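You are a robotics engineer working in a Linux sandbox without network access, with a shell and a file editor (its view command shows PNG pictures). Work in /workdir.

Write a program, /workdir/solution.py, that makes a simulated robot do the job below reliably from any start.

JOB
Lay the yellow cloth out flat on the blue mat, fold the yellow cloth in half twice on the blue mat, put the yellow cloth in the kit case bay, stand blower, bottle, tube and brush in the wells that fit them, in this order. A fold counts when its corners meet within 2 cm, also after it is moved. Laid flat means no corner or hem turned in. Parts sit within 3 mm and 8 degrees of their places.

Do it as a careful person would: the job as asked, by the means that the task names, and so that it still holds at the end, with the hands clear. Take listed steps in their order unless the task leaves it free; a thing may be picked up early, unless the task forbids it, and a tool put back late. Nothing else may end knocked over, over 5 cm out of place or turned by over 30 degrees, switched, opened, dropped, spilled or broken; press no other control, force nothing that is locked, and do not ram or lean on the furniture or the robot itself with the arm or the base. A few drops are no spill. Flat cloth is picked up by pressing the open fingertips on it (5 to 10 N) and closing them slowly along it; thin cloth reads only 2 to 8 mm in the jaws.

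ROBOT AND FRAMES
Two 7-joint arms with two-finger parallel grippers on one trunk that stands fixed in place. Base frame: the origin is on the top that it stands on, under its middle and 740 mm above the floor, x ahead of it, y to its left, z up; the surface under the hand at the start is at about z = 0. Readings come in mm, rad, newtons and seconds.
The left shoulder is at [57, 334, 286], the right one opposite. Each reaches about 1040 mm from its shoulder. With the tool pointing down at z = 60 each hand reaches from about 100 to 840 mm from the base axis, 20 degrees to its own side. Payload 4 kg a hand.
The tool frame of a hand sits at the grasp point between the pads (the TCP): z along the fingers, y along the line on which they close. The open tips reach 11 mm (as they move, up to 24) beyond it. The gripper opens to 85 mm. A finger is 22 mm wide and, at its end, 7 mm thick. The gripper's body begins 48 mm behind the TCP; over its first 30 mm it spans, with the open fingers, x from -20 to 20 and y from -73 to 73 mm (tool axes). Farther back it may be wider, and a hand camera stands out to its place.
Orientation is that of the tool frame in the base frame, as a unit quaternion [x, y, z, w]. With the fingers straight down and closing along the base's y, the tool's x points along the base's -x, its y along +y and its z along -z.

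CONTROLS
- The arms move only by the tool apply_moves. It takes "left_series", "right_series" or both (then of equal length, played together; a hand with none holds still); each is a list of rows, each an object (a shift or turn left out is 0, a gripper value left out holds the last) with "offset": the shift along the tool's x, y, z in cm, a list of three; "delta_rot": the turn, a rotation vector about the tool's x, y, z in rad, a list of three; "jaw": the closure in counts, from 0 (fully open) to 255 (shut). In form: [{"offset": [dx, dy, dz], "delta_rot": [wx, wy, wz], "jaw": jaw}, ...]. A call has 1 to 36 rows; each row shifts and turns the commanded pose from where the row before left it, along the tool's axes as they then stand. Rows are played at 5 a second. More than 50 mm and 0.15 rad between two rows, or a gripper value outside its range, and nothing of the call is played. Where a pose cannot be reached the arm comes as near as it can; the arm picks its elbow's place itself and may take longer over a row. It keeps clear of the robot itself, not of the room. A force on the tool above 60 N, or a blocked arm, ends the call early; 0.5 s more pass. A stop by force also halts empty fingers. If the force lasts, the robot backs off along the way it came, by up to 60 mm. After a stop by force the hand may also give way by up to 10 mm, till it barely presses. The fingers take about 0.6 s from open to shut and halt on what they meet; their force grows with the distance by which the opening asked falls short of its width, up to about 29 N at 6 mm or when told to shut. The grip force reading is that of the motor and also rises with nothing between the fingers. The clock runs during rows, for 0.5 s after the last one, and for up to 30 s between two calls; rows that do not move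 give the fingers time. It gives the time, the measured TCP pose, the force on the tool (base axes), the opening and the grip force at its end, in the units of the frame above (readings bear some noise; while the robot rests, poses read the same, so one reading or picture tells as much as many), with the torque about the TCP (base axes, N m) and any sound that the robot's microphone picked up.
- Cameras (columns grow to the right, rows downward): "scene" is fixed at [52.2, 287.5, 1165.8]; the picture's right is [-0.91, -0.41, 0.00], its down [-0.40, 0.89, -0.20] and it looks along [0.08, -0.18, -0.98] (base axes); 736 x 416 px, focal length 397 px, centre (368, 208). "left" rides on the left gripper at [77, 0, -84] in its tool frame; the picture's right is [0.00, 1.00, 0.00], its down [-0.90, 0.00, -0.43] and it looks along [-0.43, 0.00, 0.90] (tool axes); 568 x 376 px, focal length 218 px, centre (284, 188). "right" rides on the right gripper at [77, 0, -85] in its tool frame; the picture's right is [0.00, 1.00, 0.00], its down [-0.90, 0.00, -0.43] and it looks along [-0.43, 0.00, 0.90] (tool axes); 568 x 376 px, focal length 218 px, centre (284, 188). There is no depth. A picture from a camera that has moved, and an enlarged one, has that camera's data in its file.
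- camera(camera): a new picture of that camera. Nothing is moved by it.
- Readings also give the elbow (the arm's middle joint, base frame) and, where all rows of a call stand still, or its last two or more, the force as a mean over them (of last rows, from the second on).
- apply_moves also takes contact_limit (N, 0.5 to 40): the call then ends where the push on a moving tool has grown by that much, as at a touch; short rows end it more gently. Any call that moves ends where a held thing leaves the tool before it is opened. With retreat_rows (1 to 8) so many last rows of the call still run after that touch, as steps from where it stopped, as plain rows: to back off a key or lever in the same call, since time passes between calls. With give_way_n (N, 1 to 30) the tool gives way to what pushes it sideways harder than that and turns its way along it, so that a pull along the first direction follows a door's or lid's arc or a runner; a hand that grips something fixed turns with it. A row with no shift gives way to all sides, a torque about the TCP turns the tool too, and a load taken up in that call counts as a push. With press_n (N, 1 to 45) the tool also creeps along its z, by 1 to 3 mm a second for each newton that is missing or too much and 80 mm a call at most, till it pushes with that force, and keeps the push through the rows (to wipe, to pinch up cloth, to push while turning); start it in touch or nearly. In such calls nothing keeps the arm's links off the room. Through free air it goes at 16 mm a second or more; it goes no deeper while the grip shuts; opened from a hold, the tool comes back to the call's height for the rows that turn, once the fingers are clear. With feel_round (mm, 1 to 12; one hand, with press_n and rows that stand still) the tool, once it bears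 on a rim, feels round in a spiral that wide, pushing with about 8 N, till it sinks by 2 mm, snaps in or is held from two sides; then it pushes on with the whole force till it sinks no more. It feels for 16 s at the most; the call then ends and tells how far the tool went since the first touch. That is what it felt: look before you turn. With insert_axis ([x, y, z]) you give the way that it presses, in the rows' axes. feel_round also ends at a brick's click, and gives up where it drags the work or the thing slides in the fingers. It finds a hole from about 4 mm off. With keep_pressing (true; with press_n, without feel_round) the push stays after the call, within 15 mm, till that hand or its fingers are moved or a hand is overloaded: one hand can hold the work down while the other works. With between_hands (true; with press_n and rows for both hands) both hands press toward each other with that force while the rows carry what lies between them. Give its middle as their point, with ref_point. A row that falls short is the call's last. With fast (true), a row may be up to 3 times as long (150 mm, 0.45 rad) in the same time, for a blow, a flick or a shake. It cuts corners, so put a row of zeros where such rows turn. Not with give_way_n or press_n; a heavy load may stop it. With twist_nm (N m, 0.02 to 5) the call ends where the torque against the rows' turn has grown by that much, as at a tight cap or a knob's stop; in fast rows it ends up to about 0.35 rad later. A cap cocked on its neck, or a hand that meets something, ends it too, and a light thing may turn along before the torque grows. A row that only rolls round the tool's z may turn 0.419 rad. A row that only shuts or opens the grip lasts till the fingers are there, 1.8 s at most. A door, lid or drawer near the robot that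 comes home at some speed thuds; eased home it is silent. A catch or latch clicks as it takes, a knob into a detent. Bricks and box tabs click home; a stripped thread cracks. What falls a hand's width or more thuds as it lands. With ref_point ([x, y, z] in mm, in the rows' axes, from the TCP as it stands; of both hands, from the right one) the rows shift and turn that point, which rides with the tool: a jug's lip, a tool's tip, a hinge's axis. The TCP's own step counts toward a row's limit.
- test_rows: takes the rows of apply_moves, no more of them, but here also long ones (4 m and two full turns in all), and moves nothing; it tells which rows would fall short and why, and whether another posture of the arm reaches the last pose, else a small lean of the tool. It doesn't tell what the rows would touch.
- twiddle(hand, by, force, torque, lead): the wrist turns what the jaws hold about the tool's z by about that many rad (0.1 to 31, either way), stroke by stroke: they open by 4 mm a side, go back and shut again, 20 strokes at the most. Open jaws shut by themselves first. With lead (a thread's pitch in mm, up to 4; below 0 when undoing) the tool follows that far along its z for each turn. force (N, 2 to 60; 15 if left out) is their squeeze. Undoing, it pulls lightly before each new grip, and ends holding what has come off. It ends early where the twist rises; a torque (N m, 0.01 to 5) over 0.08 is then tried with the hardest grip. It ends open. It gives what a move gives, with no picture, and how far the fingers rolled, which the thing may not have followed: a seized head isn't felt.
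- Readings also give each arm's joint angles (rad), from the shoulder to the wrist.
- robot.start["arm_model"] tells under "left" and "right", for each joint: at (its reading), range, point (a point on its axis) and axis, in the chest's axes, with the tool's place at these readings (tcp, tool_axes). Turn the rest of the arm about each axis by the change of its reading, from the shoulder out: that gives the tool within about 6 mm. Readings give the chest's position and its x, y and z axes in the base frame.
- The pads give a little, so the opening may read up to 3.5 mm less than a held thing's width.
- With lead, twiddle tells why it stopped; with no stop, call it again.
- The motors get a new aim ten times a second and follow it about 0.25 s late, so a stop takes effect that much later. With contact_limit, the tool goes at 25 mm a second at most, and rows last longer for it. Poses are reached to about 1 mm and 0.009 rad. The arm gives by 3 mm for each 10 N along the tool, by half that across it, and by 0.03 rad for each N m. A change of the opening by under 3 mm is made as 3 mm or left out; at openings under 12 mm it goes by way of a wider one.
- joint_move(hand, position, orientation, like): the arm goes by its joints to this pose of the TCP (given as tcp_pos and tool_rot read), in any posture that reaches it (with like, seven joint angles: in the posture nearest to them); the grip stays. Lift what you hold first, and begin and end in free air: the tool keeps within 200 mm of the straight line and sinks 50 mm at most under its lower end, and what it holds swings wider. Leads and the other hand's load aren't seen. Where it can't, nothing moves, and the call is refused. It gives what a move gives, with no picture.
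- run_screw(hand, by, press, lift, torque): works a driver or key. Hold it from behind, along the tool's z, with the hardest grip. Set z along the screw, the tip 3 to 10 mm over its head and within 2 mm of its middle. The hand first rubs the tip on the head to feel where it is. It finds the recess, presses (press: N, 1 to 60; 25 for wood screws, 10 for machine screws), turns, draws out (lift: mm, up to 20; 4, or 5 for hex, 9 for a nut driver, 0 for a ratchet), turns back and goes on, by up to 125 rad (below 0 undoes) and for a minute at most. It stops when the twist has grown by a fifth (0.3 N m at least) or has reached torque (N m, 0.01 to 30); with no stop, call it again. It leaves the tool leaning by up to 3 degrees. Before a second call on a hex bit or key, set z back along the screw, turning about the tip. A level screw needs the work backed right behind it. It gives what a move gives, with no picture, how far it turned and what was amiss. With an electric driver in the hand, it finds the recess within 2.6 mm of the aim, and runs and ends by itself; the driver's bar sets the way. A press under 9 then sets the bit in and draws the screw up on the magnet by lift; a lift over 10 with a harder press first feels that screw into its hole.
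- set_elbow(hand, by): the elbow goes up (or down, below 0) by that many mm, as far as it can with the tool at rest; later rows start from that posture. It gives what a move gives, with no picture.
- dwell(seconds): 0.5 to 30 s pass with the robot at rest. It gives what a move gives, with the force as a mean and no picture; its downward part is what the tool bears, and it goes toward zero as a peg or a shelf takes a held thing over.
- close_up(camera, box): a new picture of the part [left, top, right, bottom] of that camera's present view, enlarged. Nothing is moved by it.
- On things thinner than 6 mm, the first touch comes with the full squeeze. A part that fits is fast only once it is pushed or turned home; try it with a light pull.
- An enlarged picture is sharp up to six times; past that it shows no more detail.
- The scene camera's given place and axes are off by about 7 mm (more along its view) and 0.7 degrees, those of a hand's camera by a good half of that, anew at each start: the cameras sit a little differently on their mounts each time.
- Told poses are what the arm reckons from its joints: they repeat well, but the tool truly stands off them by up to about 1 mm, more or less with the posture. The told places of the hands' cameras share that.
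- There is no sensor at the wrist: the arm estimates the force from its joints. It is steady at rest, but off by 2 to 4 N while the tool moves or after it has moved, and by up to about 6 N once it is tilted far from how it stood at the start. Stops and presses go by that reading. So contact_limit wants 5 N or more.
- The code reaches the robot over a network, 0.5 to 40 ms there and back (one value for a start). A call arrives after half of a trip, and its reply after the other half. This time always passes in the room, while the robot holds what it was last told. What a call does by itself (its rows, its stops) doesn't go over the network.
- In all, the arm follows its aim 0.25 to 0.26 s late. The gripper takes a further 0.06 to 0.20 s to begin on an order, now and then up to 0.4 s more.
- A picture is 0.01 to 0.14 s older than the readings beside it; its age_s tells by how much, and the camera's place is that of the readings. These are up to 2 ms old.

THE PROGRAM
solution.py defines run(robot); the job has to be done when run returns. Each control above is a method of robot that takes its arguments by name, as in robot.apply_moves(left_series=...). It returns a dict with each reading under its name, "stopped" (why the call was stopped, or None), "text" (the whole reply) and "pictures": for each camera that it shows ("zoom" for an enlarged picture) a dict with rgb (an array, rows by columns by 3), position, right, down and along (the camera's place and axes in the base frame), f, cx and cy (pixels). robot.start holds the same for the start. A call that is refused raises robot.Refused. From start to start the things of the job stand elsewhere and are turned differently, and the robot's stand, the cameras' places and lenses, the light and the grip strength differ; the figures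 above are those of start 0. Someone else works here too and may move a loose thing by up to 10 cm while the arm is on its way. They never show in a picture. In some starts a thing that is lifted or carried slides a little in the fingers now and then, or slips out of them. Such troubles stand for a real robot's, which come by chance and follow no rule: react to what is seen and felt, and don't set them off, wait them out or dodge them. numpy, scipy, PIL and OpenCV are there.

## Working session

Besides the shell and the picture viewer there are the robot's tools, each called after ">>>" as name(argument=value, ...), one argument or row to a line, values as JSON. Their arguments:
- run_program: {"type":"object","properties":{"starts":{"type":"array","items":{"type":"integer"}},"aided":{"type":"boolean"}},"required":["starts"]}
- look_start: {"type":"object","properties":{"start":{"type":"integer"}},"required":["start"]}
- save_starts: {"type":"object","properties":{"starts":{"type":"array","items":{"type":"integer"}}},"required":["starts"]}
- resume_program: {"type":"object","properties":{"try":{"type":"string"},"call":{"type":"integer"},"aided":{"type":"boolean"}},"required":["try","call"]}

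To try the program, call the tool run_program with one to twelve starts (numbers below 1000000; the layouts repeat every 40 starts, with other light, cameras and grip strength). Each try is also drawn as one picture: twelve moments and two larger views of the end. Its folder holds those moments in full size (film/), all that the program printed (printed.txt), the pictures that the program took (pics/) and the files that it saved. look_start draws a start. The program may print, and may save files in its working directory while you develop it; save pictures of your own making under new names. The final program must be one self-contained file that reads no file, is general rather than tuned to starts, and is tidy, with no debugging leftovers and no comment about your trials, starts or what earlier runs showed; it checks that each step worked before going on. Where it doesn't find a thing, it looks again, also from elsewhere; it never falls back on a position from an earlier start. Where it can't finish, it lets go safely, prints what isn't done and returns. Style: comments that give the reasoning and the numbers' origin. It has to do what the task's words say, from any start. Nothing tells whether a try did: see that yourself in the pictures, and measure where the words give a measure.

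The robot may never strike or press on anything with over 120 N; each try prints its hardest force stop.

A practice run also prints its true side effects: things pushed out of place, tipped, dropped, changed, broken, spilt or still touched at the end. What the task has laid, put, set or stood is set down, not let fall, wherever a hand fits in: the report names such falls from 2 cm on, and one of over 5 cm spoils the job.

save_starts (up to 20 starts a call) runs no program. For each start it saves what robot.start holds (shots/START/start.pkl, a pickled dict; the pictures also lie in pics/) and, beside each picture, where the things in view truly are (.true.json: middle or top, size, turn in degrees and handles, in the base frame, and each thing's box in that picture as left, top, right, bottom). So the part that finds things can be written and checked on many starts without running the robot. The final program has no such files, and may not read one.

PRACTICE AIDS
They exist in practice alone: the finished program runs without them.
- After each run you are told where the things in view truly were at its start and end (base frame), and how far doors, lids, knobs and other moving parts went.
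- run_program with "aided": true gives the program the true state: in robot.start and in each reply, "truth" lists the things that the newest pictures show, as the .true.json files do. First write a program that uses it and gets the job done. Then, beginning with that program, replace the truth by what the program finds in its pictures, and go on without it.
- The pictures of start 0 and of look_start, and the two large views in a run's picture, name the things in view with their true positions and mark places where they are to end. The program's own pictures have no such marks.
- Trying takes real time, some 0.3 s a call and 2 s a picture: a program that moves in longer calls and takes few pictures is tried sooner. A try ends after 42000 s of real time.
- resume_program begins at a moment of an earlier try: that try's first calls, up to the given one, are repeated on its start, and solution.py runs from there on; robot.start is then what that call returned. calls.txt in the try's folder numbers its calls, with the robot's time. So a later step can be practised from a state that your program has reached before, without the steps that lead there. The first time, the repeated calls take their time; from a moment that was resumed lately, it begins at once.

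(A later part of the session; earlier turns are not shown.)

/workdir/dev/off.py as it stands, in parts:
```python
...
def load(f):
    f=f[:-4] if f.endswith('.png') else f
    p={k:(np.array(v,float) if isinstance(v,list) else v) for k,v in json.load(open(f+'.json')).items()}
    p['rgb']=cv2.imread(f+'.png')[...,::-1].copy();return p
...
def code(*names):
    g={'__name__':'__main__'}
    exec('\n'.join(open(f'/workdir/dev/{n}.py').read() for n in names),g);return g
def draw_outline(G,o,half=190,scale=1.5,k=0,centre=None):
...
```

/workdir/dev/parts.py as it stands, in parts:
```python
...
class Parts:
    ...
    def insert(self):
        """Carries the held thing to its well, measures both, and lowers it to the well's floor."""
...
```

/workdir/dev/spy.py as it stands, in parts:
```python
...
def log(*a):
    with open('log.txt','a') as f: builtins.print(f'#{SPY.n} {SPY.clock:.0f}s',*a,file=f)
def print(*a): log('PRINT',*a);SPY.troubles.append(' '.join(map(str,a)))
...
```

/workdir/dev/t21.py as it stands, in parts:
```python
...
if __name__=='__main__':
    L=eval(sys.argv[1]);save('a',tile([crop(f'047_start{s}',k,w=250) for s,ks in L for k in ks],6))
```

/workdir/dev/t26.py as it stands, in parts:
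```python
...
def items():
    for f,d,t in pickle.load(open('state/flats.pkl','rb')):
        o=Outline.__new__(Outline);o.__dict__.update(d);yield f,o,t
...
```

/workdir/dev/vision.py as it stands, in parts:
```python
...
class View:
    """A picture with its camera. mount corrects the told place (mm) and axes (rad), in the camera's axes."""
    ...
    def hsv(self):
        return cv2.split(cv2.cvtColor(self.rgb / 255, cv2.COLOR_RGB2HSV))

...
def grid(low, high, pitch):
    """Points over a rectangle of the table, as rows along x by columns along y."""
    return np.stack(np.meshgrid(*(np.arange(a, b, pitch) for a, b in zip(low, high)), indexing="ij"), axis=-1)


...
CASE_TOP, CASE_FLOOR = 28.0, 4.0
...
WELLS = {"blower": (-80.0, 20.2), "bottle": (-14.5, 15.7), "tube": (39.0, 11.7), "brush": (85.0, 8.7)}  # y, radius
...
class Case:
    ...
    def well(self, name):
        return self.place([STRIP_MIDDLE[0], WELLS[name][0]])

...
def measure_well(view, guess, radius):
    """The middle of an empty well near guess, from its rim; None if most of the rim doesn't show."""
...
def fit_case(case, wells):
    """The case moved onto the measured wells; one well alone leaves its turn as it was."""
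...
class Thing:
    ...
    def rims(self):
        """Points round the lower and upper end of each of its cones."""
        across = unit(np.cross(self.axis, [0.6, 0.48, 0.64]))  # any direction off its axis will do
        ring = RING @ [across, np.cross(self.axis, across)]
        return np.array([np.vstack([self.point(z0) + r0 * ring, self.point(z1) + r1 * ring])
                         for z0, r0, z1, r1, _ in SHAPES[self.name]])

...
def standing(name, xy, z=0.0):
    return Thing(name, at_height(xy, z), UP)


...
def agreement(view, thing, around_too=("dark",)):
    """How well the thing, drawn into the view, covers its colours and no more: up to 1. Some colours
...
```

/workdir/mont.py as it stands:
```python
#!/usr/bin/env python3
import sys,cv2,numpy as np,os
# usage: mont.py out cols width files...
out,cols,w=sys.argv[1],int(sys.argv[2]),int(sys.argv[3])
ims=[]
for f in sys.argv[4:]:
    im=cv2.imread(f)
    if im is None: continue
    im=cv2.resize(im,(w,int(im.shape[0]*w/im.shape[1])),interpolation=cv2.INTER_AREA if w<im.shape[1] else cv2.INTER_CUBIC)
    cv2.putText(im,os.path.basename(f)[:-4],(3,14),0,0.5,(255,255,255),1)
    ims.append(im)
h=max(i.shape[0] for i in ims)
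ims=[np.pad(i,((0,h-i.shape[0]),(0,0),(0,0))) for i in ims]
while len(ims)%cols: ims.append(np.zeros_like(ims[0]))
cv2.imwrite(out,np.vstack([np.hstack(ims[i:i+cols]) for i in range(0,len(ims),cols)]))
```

```bash
cd /workdir && cat > dev/picof.py <<'E'
import glob,re
def pic_of(run,call):
    """the picture file taken by this call (pictures are numbered in order; match by count)"""
    L=[l.split() for l in open(f'/workdir/runs/{run}/calls.txt')]
    shots=[int(l[0]) for l in L if l[3] in('camera','close_up')]
    files=sorted(glob.glob(f'/workdir/runs/{run}/pics/*.png'))
    return shots,files
if __name__=='__main__':
    s,f=pic_of('047_start0',0);print(len(s),len(f),s[:12],[x.split('/')[-1] for x in f[:16]],s[-5:],[x.split('/')[-1] for x in f[-5:]])
E
python3 dev/picof.py
```

```text
290 293 [4, 5, 6, 7, 9, 10, 11, 13, 14, 15, 17, 18] ['000_left.png', '000_right.png', '000_scene.png', '005_left.png', '006_right.png', '007_zoom.png', '008_zoom.png', '010_zoom.png', '011_left.png', '012_right.png', '015_zoom.png', '016_left.png', '017_right.png', '019_zoom.png', '020_right.png', '025_zoom.png'] [662, 665, 666, 667, 668] ['706_zoom.png', '709_left.png', '710_right.png', '711_zoom.png', '712_zoom.png']
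```

```bash
cd /workdir && cat > dev/picof.py <<'E'
import glob,re
def pic_of(run,call):
    """the picture file taken by this call (pictures are numbered in order; match by count)"""
    L=[l.split() for l in open(f'/workdir/runs/{run}/calls.txt')]
    shots=[int(l[0]) for l in L if l[3] in('camera','close_up')]
    files=sorted(glob.glob(f'/workdir/runs/{run}/pics/*.png'),key=lambda f:int(f.split('/')[-1].split('_')[0]))[3:]
    return files[shots.index(call)]
if __name__=='__main__':
    import sys
    print(' '.join(pic_of('047_start'+a.split('#')[0],int(a.split('#')[1])) for a in sys.argv[1:]))
E
./mont.py pics/a.png 4 380 $(python3 dev/picof.py 0#537 0#556 0#575 4#708 2#614 4#687 7#537 6#592 12#524 12#532 10#540 10#698)
```

```text
(no output)
```

View /workdir/pics/a.png

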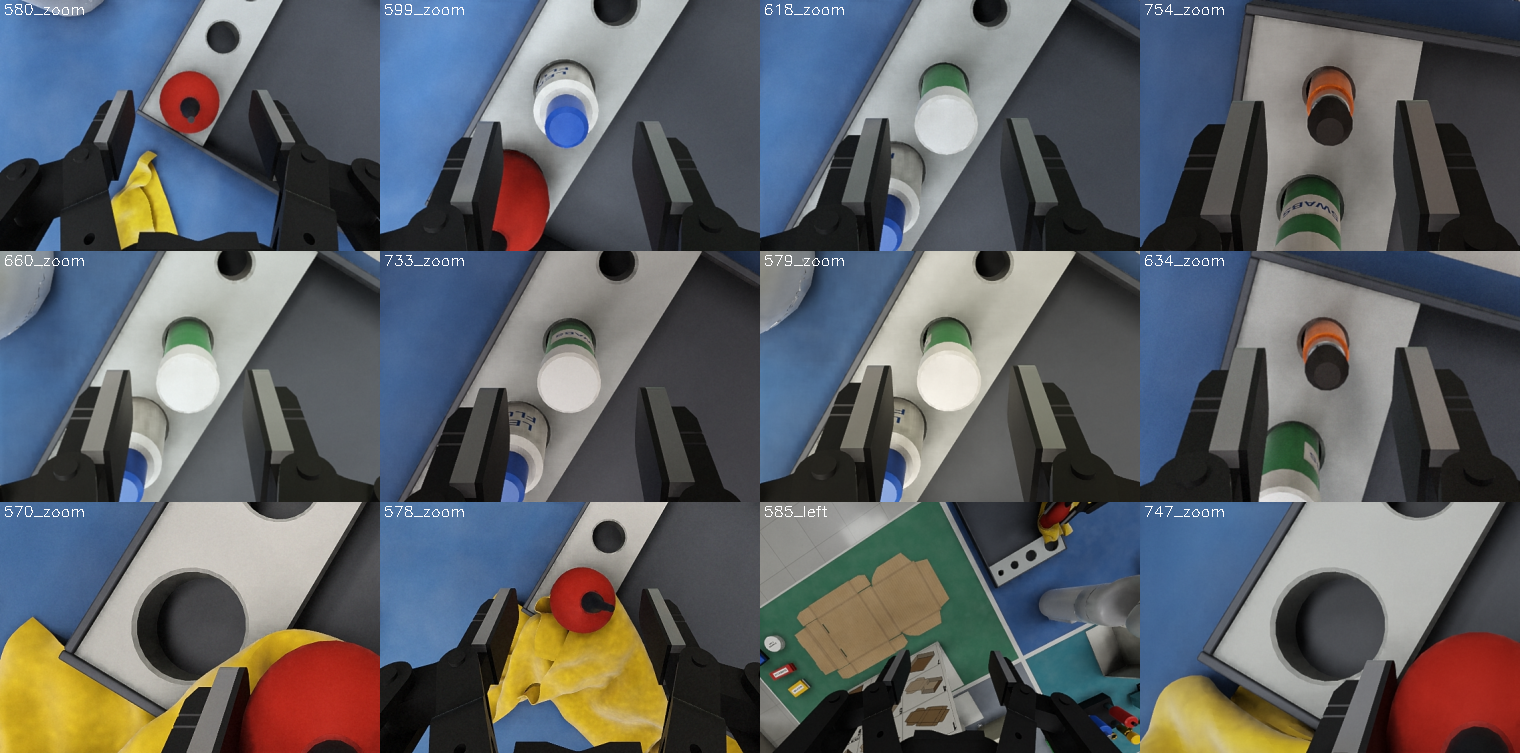

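```bash
cd /workdir; grep -hE "no longer|case anew|isn't in the hand|slid out|turned in the grip|HOLD CHANGED|leaves|left the" runs/0{1,2,3,4}*/log.txt -H 2>/dev/null | grep -v "start11" | sed 's/runs.//; s/.log.txt//' | cut -c1-150 | head -50
```

```text
016_start14:#126 102s    ! ['stopped in row 5 (right hand): the held thing left the tool; the commanded pose is now the measured one']
016_start14:#126 102s PRINT Trying again: a move ended early: stopped in row 5 (right hand): the held thing left the tool; the commanded pose is now t
016_start14:#126 102s PRINT While setting a thing aside: the bottle isn't in the hand
016_start14:<run_path>.Trouble: a move ended early: stopped in row 5 (right hand): the held thing left the tool; the commanded pose is now the measure
018_start0:#260 320s    ! ['stopped in row 12 (right hand): the held thing left the tool; the commanded pose is now the measured one']
018_start0:#260 320s PRINT Trying again: a move ended early: stopped in row 12 (right hand): the held thing left the tool; the commanded pose is now t
018_start18:#280 407s    ! ['stopped in row 18 (left hand): the held thing left the tool; the commanded pose is now the measured one']
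018_start18:#280 407s PRINT Trying again: a move ended early: stopped in row 18 (left hand): the held thing left the tool; the commanded pose is now t
018_start19:#353 564s    ! ['stopped in row 4 (left hand): the held thing left the tool; the commanded pose is now the measured one']
018_start19:#353 564s PRINT Trying again: a move ended early: stopped in row 4 (left hand): the held thing left the tool; the commanded pose is now th
018_start7:#358 564s case anew [259,289] -2.0736665365437963 0.9
018_start9:#201 289s    ! ['stopped in row 18 (right hand): the held thing left the tool; the commanded pose is now the measured one']
018_start9:#201 289s PRINT Trying again: a move ended early: stopped in row 18 (right hand): the held thing left the tool; the commanded pose is now t
018_start9:#278 418s PRINT Trying again: the cloth is no longer where it was
024_start24:#53 42s    ! ['stopped in row 9 (right hand): the held thing left the tool; the commanded pose is now the measured one']
024_start24:#53 42s PRINT Trying again: a move ended early: stopped in row 9 (right hand): the held thing left the tool; the commanded pose is now the
024_start24:#53 42s PRINT While setting a thing aside: the blower isn't in the hand
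047_start1:#69 72s HOLD CHANGED [-0.5,5.5,-3.0] 0.83 err[1.4,-0.3,-5.2]
047_start1:#438 670s HOLD CHANGED [4.2,6.0,2.0] 0.81 err[0.8,0.1,-2.6]tilt5
047_start10:#718 1118s HOLD CHANGED [3.0,10.4,-3.0] 0.84 err[1.9,-3.2,-7.3]tilt4
047_start10:#718 1118s PRINT Trying again: the bottle has turned in the grip
047_start12:#156 236s    ! ['stopped in row 19 (right hand): the held thing left the tool; the commanded pose is now the measured one']
047_start12:#156 236s PRINT Trying again: a move ended early: stopped in row 19 (right hand): the held thing left the tool; the commanded pose is now 
047_start12:#424 713s    ! ['stopped in row 19 (left hand): the held thing left the tool; the commanded pose is now the measured one']
047_start12:#424 713s PRINT Trying again: a move ended early: stopped in row 19 (left hand): the held thing left the tool; the commanded pose is now t
047_start2:#554 946s HOLD CHANGED [6.8,15.9,-2.0] 0.95 err[1.0,-2.2,-2.4]tilt1
047_start2:#554 946s PRINT Trying again: the bottle has turned in the grip
047_start2:#557 958s HOLD CHANGED [-1.8,2.0,-2.0] 0.94 err[1.7,-2.9,-4.7]tilt5
047_start3:#206 317s    ! ['stopped in row 30 (left hand): the held thing left the tool; the commanded pose is now the measured one']
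047_start3:#206 317s PRINT Trying again: a move ended early: stopped in row 30 (left hand): the held thing left the tool; the commanded pose is now th
047_start4:#461 712s    ! ['stopped in row 19 (left hand): the held thing left the tool; the commanded pose is now the measured one']
047_start4:#461 712s PRINT Trying again: a move ended early: stopped in row 19 (left hand): the held thing left the tool; the commanded pose is now th
047_start4:#499 764s    ! ['stopped in row 6 (right hand): the held thing left the tool; the commanded pose is now the measured one']
047_start4:#499 764s PRINT Trying again: a move ended early: stopped in row 6 (right hand): the held thing left the tool; the commanded pose is now th
047_start4:#610 898s    ! ['stopped in row 7 (right hand): the held thing left the tool; the commanded pose is now the measured one']
047_start4:#610 898s PRINT Trying again: a move ended early: stopped in row 7 (right hand): the held thing left the tool; the commanded pose is now th
047_start5:#347 580s    ! ['stopped in row 19 (left hand): the held thing left the tool; the commanded pose is now the measured one']
047_start5:#347 580s PRINT Trying again: a move ended early: stopped in row 19 (left hand): the held thing left the tool; the commanded pose is now th
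047_start6:#278 468s PRINT Trying again: the cloth is no longer where it was
047_start7:#566 913s PRINT Trying again: the tube is no longer where it was
047_start7:#592 934s PRINT Trying again: the tube is no longer where it was
047_start7:#619 956s PRINT Trying again: the tube is no longer where it was
047_start7:#645 976s PRINT Trying again: the tube is no longer where it was
047_start8:#353 566s PRINT Trying again: the cloth is no longer where it was
047_start8:#371 583s PRINT Trying again: the cloth is no longer where it was
047_start8:#389 600s PRINT Trying again: the cloth is no longer where it was
047_start8:#408 620s PRINT Trying again: the cloth is no longer where it was
047_start8:#426 637s PRINT Trying again: the cloth is no longer where it was
047_start9:#195 265s    ! ['stopped in row 20 (left hand): the held thing left the tool; the commanded pose is now the measured one']
047_start9:#195 265s PRINT Trying again: a move ended early: stopped in row 20 (left hand): the held thing left the tool; the commanded pose is now th
```

```bash
cd /workdir && cat dev/ed.py; cat dev/off.py | head -30; cat > dev/t29.py <<'E'
import sys,json,pickle,re,glob;sys.path.insert(0,'/workdir/dev')
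from picof import pic_of
src=''.join(open(f'/workdir/dev/{f}.py').read()+'\n' for f in('core','vision'));exec(src)
from PIL import Image
def view(run,call,mounts,hue):
    f=pic_of(run,call);d=json.load(open(f[:-3]+'json'));p={k:np.array(v) if isinstance(v,list) else v for k,v in d.items()};p['rgb']=np.array(Image.open(f).convert('RGB'))
    return View('right',p,mounts['right'],hue)
def sunk(name,xy,z):
    t=standing(name,xy,z);r=t.rims.copy();r[...,2]=np.maximum(r[...,2],CASE_TOP);t.__dict__['rims']=r;return t
for s in (0,1,2,3,4,5,6,7,8,9,10):
    run=f'047_start{s}';pos=np.array(json.load(open(f'/workdir/runs/{run}/pics/000_scene.json'))['position']).sum()
    key=min(glob.glob('/workdir/dev/state/[0-9]*.pkl'),key=lambda f:abs(float(f.split('/')[-1][:-4])-pos));mounts,c,far,right=pickle.load(open(key,'rb'));case=Case(*c)
    v=view(run,5,mounts,None);hue=float(np.median(v.hsv[0][v.blue]));out=[];well=None
    for l in open(f'/workdir/runs/{run}/log.txt'):
        w=l.split()
        if len(w)>3 and w[2]=='well':
            n=w[3];well=measure_well(view(run,int(w[0][1:]),mounts,hue),case.well(n)+eval(w[4]),WELLS[n][1]);case=fit_case(case,{n:well})
        if len(w)>3 and w[2]=='seated': foot=well+eval(w[3])[:2]
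        if len(w)>3 and w[2]=='stands' and well is not None and w[3]==n:
            v=view(run,int(w[0][1:]),mounts,hue);A=lambda t:round(100*agreement(v,t,BY_CASE if 0 else ('dark','pale')))
            nxt=list(WELLS)[min(list(WELLS).index(n)+1,3)]
            out.append(f"{n[:3]} {A(standing(n,foot,4))}/{A(sunk(n,foot,4))} low15 {A(sunk(n,foot,-11))} empty {A(sunk(nxt,case.well(nxt),4)) if nxt!=n else ''}");well=None
    print(s,' | '.join(out))
E
python3 dev/t29.py
```

```text
def edit(p,*pairs):
    p='/workdir/dev/'+p+'.py';s=open(p).read()
    for a,b in pairs:
        if isinstance(a,tuple):
            i=s.index(a[0]);j=s.index(a[1],i) if a[1] else len(s);s=s[:i]+b+s[j:]
        else:
            assert a in s,(p,a);s=s.replace(a,b)
    open(p,'w').write(s)
import json,cv2,numpy as np,glob
def load(f):
    f=f[:-4] if f.endswith('.png') else f
    p={k:(np.array(v,float) if isinstance(v,list) else v) for k,v in json.load(open(f+'.json')).items()}
    p['rgb']=cv2.imread(f+'.png')[...,::-1].copy();return p
def truth(s): return {t['name']:t for t in json.load(open(f'/workdir/shots/{s}/pics/000_scene.true.json'))['things']}
def proj(p,P):
    d=np.asarray(P,float)-p['position'];z=d@p['along']
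    return np.stack([p['cx']+p['f']*(d@p['right'])/z,p['cy']+p['f']*(d@p['down'])/z],-1)
def samp(p,P):
    m=proj(p,P).astype(np.float32)-.5
    return cv2.remap(p['rgb'],m[...,0],m[...,1],cv2.INTER_CUBIC)
def save(name,im): cv2.imwrite('/workdir/pics/'+name+'.png',np.ascontiguousarray(im[...,::-1]))
def tile(ims,cols):
    h=max(i.shape[0] for i in ims);w=max(i.shape[1] for i in ims)
    ims=[np.pad(i,((0,h-i.shape[0]),(0,w-i.shape[1]),(0,0))) for i in ims]
    while len(ims)%cols: ims.append(np.zeros_like(ims[0]))
    return np.vstack([np.hstack(ims[i:i+cols]) for i in range(0,len(ims),cols)])
def code(*names):
    g={'__name__':'__main__'}
    exec('\n'.join(open(f'/workdir/dev/{n}.py').read() for n in names),g);return g
def draw_outline(G,o,half=190,scale=1.5,k=0,centre=None):
    c=o.middle if centre is None else centre
    pts=G['grid'](c-half,c+half,1/scale)[::-1,::-1]
    im=np.ascontiguousarray(samp(dict(position=o.views[k].position,right=o.views[k].axes[:,0],down=o.views[k].axes[:,1],along=o.views[k].axes[:,2],f=o.views[k].f,cx=o.views[k].centre[0],cy=o.views[k].centre[1],rgb=o.views[k].picture['rgb']),G['at_height'](pts,1)))
    px=lambda p:tuple(int(round(v)) for v in((pts[0,0]-p)*scale)[::-1])
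    for p in o.line[::2]: cv2.circle(im,px(p),0,(255,255,255),1)
    for q in o.corners:
        good=abs(q.angle-90)<15
        for e in(q.before,q.after): cv2.line(im,px(e.start),px(e.end),(255,0,0) if good else (0,255,0),1)
0 blo 92/92 low15 55 empty 15 | bot 91/94 low15 46 empty 64 | tub 88/91 low15 82 empty 29
1 blo 93/93 low15 64 empty 14 | bot 92/95 low15 49 empty 45
2 blo 94/94 low15 55 empty 15 | bot 0/0 low15 0 empty 0 | bot 83/81 low15 47 empty 67 | tub 91/92 low15 83 empty 30
3 blo 90/90 low15 50 empty 14 | bot 88/90 low15 46 empty 61 | tub 88/91 low15 84 empty 37
4 blo 95/95 low15 51 empty 14 | bot 85/87 low15 50 empty 62 | tub 73/79 low15 82 empty 37 | bru 71/79 low15 59 empty Traceback (most recent call last):
  File "/workdir/dev/t29.py", line 17, in <module>
    n=w[3];well=measure_well(view(run,int(w[0][1:]),mounts,hue),case.well(n)+eval(w[4]),WELLS[n][1]);case=fit_case(case,{n:well})
                                                                                                          ~~~~~~~~^^^^^^^^^^^^^^^
  File "<string>", line 546, in fit_case
    return func(*args, **kwargs)
    vector_fun = VectorFunction(
        fun_wrapped,
    ...<6 lines>...
        workers=workers
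    )
    self._update_fun()
    ~~~~~~~~~~~~~~~~^^
    self.f = self.fun_wrapped(xp_copy(self.x))
             ~~~~~~~~~~~~~~~~^^^^^^^^^^^^^^^^^
    return np.atleast_1d(self.fun(x))
                         ~~~~~~~~^^^
    return self.f(x, *self.args, **self.kwargs)
           ~~~~~~^^^^^^^^^^^^^^^^^^^^^^^^^^^^^^
  File "<string>", line 544, in misfit
TypeError: unsupported operand type(s) for -: 'float' and 'NoneType'
```

```bash
cd /workdir && python3 - <<'E'
s=open('dev/t29.py').read()
s=s.replace("WELLS[n][1]);case=fit_case(case,{n:well})","WELLS[n][1]);case=fit_case(case,{n:well}) if well is not None else case")
s=s.replace("w[2]=='seated': foot=well+eval(w[3])[:2]","w[2]=='seated' and well is not None: foot=well+eval(w[3])[:2];case=fit_case(case,{n:foot})")
s=s.replace("""out.append(f"{n[:3]} {A(standing(n,foot,4))}/{A(sunk(n,foot,4))} low15 {A(sunk(n,foot,-11))} empty {A(sunk(nxt,case.well(nxt),4)) if nxt!=n else ''}")""",
"""B=lambda n,p,z=4:max(A(standing(n,p+d,z)) for d in grid((-1.5,-1.5),(2,2),1.5).reshape(-1,2));out.append(f"{n[:3]} {B(n,foot)} hi {B(n,foot,-11)} e {B(nxt,case.well(nxt)) if nxt!=n else ''}")""")
open('dev/t29.py','w').write(s)
E
python3 dev/t29.py 2>&1 | tail -12
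```

```text
0 blo 92 hi 56 e 21 | bot 91 hi 55 e 67 | tub 90 hi 84 e 42
1 blo 93 hi 64 e 24 | bot 92 hi 61 e 61
2 blo 94 hi 59 e 22 | bot 0 hi 0 e 0 | bot 93 hi 58 e 68 | tub 92 hi 87 e 39
3 blo 94 hi 51 e 21 | bot 92 hi 59 e 65 | tub 89 hi 85 e 58
4 blo 95 hi 51 e 22 | bot 88 hi 62 e 65 | tub 75 hi 72 e 58 | bru 76 hi 58 e 
5 bot 88 hi 62 e 64 | tub 77 hi 73 e 47 | bru 78 hi 65 e 
6 blo 94 hi 59 e 23 | bot 75 hi 58 e 65 | tub 79 hi 78 e 51 | bru 78 hi 68 e 
7 blo 91 hi 49 e 22 | bot 93 hi 66 e 67 | tub 89 hi 76 e 42
8 blo 93 hi 53 e 24 | bot 93 hi 59 e 59
9 blo 95 hi 51 e 21 | bot 92 hi 56 e 61
10 blo 92 hi 58 e 21 | bot 0 hi 0 e 0 | bot 91 hi 65 e 65 | tub 78 hi 76 e 43 | bru 76 hi 64 e 
```

```bash
cd /workdir && ls shots | tr '\n' ' '; python3 - <<'E'
import glob,json,re,os,numpy as np
N={'blower':'air blower','bottle':'lens fluid bottle','tube':'swab tube','brush':'lens brush'}
for d in sorted(glob.glob('runs/0[0-4]*_start*')):
    s=d.split('start')[1]
    if not os.path.exists(d+'/log.txt') or not os.path.exists(f'shots/{s}/pics/000_scene.true.json'): continue
    L=[l for l in open(d+'/log.txt') if ' locate ' in l]
    if not L: continue
    T={t['name']:t for t in json.load(open(f'shots/{s}/pics/000_scene.true.json'))['things']}
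    out=[]
    for n in N:
        m=re.search(n+r"': \('\[(-?\d+), ?(-?\d+)",L[0])
        if m and N[n] in T:
            e=np.hypot(int(m[1])-T[N[n]]['centre'][0],int(m[2])-T[N[n]]['centre'][1])
            if e>5: out.append((n,round(e)))
    print(d[5:],out,end='; ')
E
```

```text
0 1 10 11 12 13 14 15 16 17 18 19 2 20 21 22 23 24 25 26 27 3 4 5 6 7 8 9 016_start0 []; 016_start14 []; 016_start20 []; 016_start6 []; 016_start7 []; 016_start9 []; 018_start0 []; 018_start11 []; 018_start14 []; 018_start18 []; 018_start19 []; 018_start20 []; 018_start22 []; 018_start4 []; 018_start5 []; 018_start6 []; 018_start7 []; 018_start9 []; 024_start0 []; 024_start14 []; 024_start15 []; 024_start18 []; 024_start2 []; 024_start24 []; 024_start4 []; 024_start8 []; 047_start0 []; 047_start1 []; 047_start10 []; 047_start12 []; 047_start2 []; 047_start3 []; 047_start4 []; 047_start5 []; 047_start6 []; 047_start7 []; 047_start8 []; 047_start9 []; 
```

```bash
cd /workdir && cat runs/047_start6/printed.txt | cut -c1-300 | head; ls runs/047_start6 | grep -vE "^o[0-9]|hold|scan" | tr '\n' ' '; grep -nE "STAGE|spread|way|no longer|corner" runs/047_start8/log.txt | sed -n 14,26p | cut -c1-150;  grep -B4 -A2 "no longer" runs/047_start6/log.txt runs/018_start9/log.txt | cut -d- -f2- | cut -c1-150
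```

```text
ok 969s stages 000000000000 troubles 2
calls.txt film film.png log.txt pics printed.txt solution.py 70:#255 397s spread 311 faces -2 to 0
71:#258 401s way 1 [(88, 0), (-92, 0), (90, 0), (-90, 0)]
78:#277 427s STAGE 0 [[212,-222,1],[486,-198,1],[488,99,1],[215,78,1]] top 13 open 0.93 
79:#277 427s spread 271 faces -178 to 180
80:#280 431s way 31 [(92, 0), (-88, -15), (90, 0), (-90, -15)]
88:#300 460s STAGE 0 [[400,103,1],[550,-27,-23],[484,144,1],[199,110,1]] top 31 open 0.51 
89:#300 460s corner [209,90,24] 40.0 [0,0] [22,192,280,361]
98:#349 561s STAGE 0 [[193,-178,3],[492,-161,15],[195,-198,11],[196,86,2]] top 27 open 0.47 
99:#349 561s spread 281 faces -82 to 0
100:#352 566s way 28 [(8, 0), (-172, -10), (90, 0), (-90, 0)]
102:#353 566s PRINT Trying again: the cloth is no longer where it was
105:#367 578s STAGE 0 [[193,-178,3],[492,-161,15],[195,-198,11],[196,86,2]] top 27 open 0.47 
106:#367 578s spread 282 faces -82 to 0
#273 463s pinch [0.0, 2.4]
#274 466s spread 193 faces -2 to 0
#277 468s way 16 [(268, 0), (-92, 5), (270, 0), (-90, 5)]
#278 468s shift [9,-14] 0.93
runs/047_start6/log.txt:#278 468s PRINT Trying again: the cloth is no longer where it was
#292 483s look o05
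#292 483s sides [[343,150],[197,297]] 45.5 183 0.526 True
-
#273 415s spread 254 faces 172 to 180
#275 418s way 12 [(82, -5), (-98, 0), (90, -5), (-90, 0)]
#277 418s shift [1,1] 0.98
#278 418s shift [-3,-14] 0.91
runs/018_start9/log.txt:#278 418s PRINT Trying again: the cloth is no longer where it was
#284 425s unwind left 131
#293 436s look o07
```

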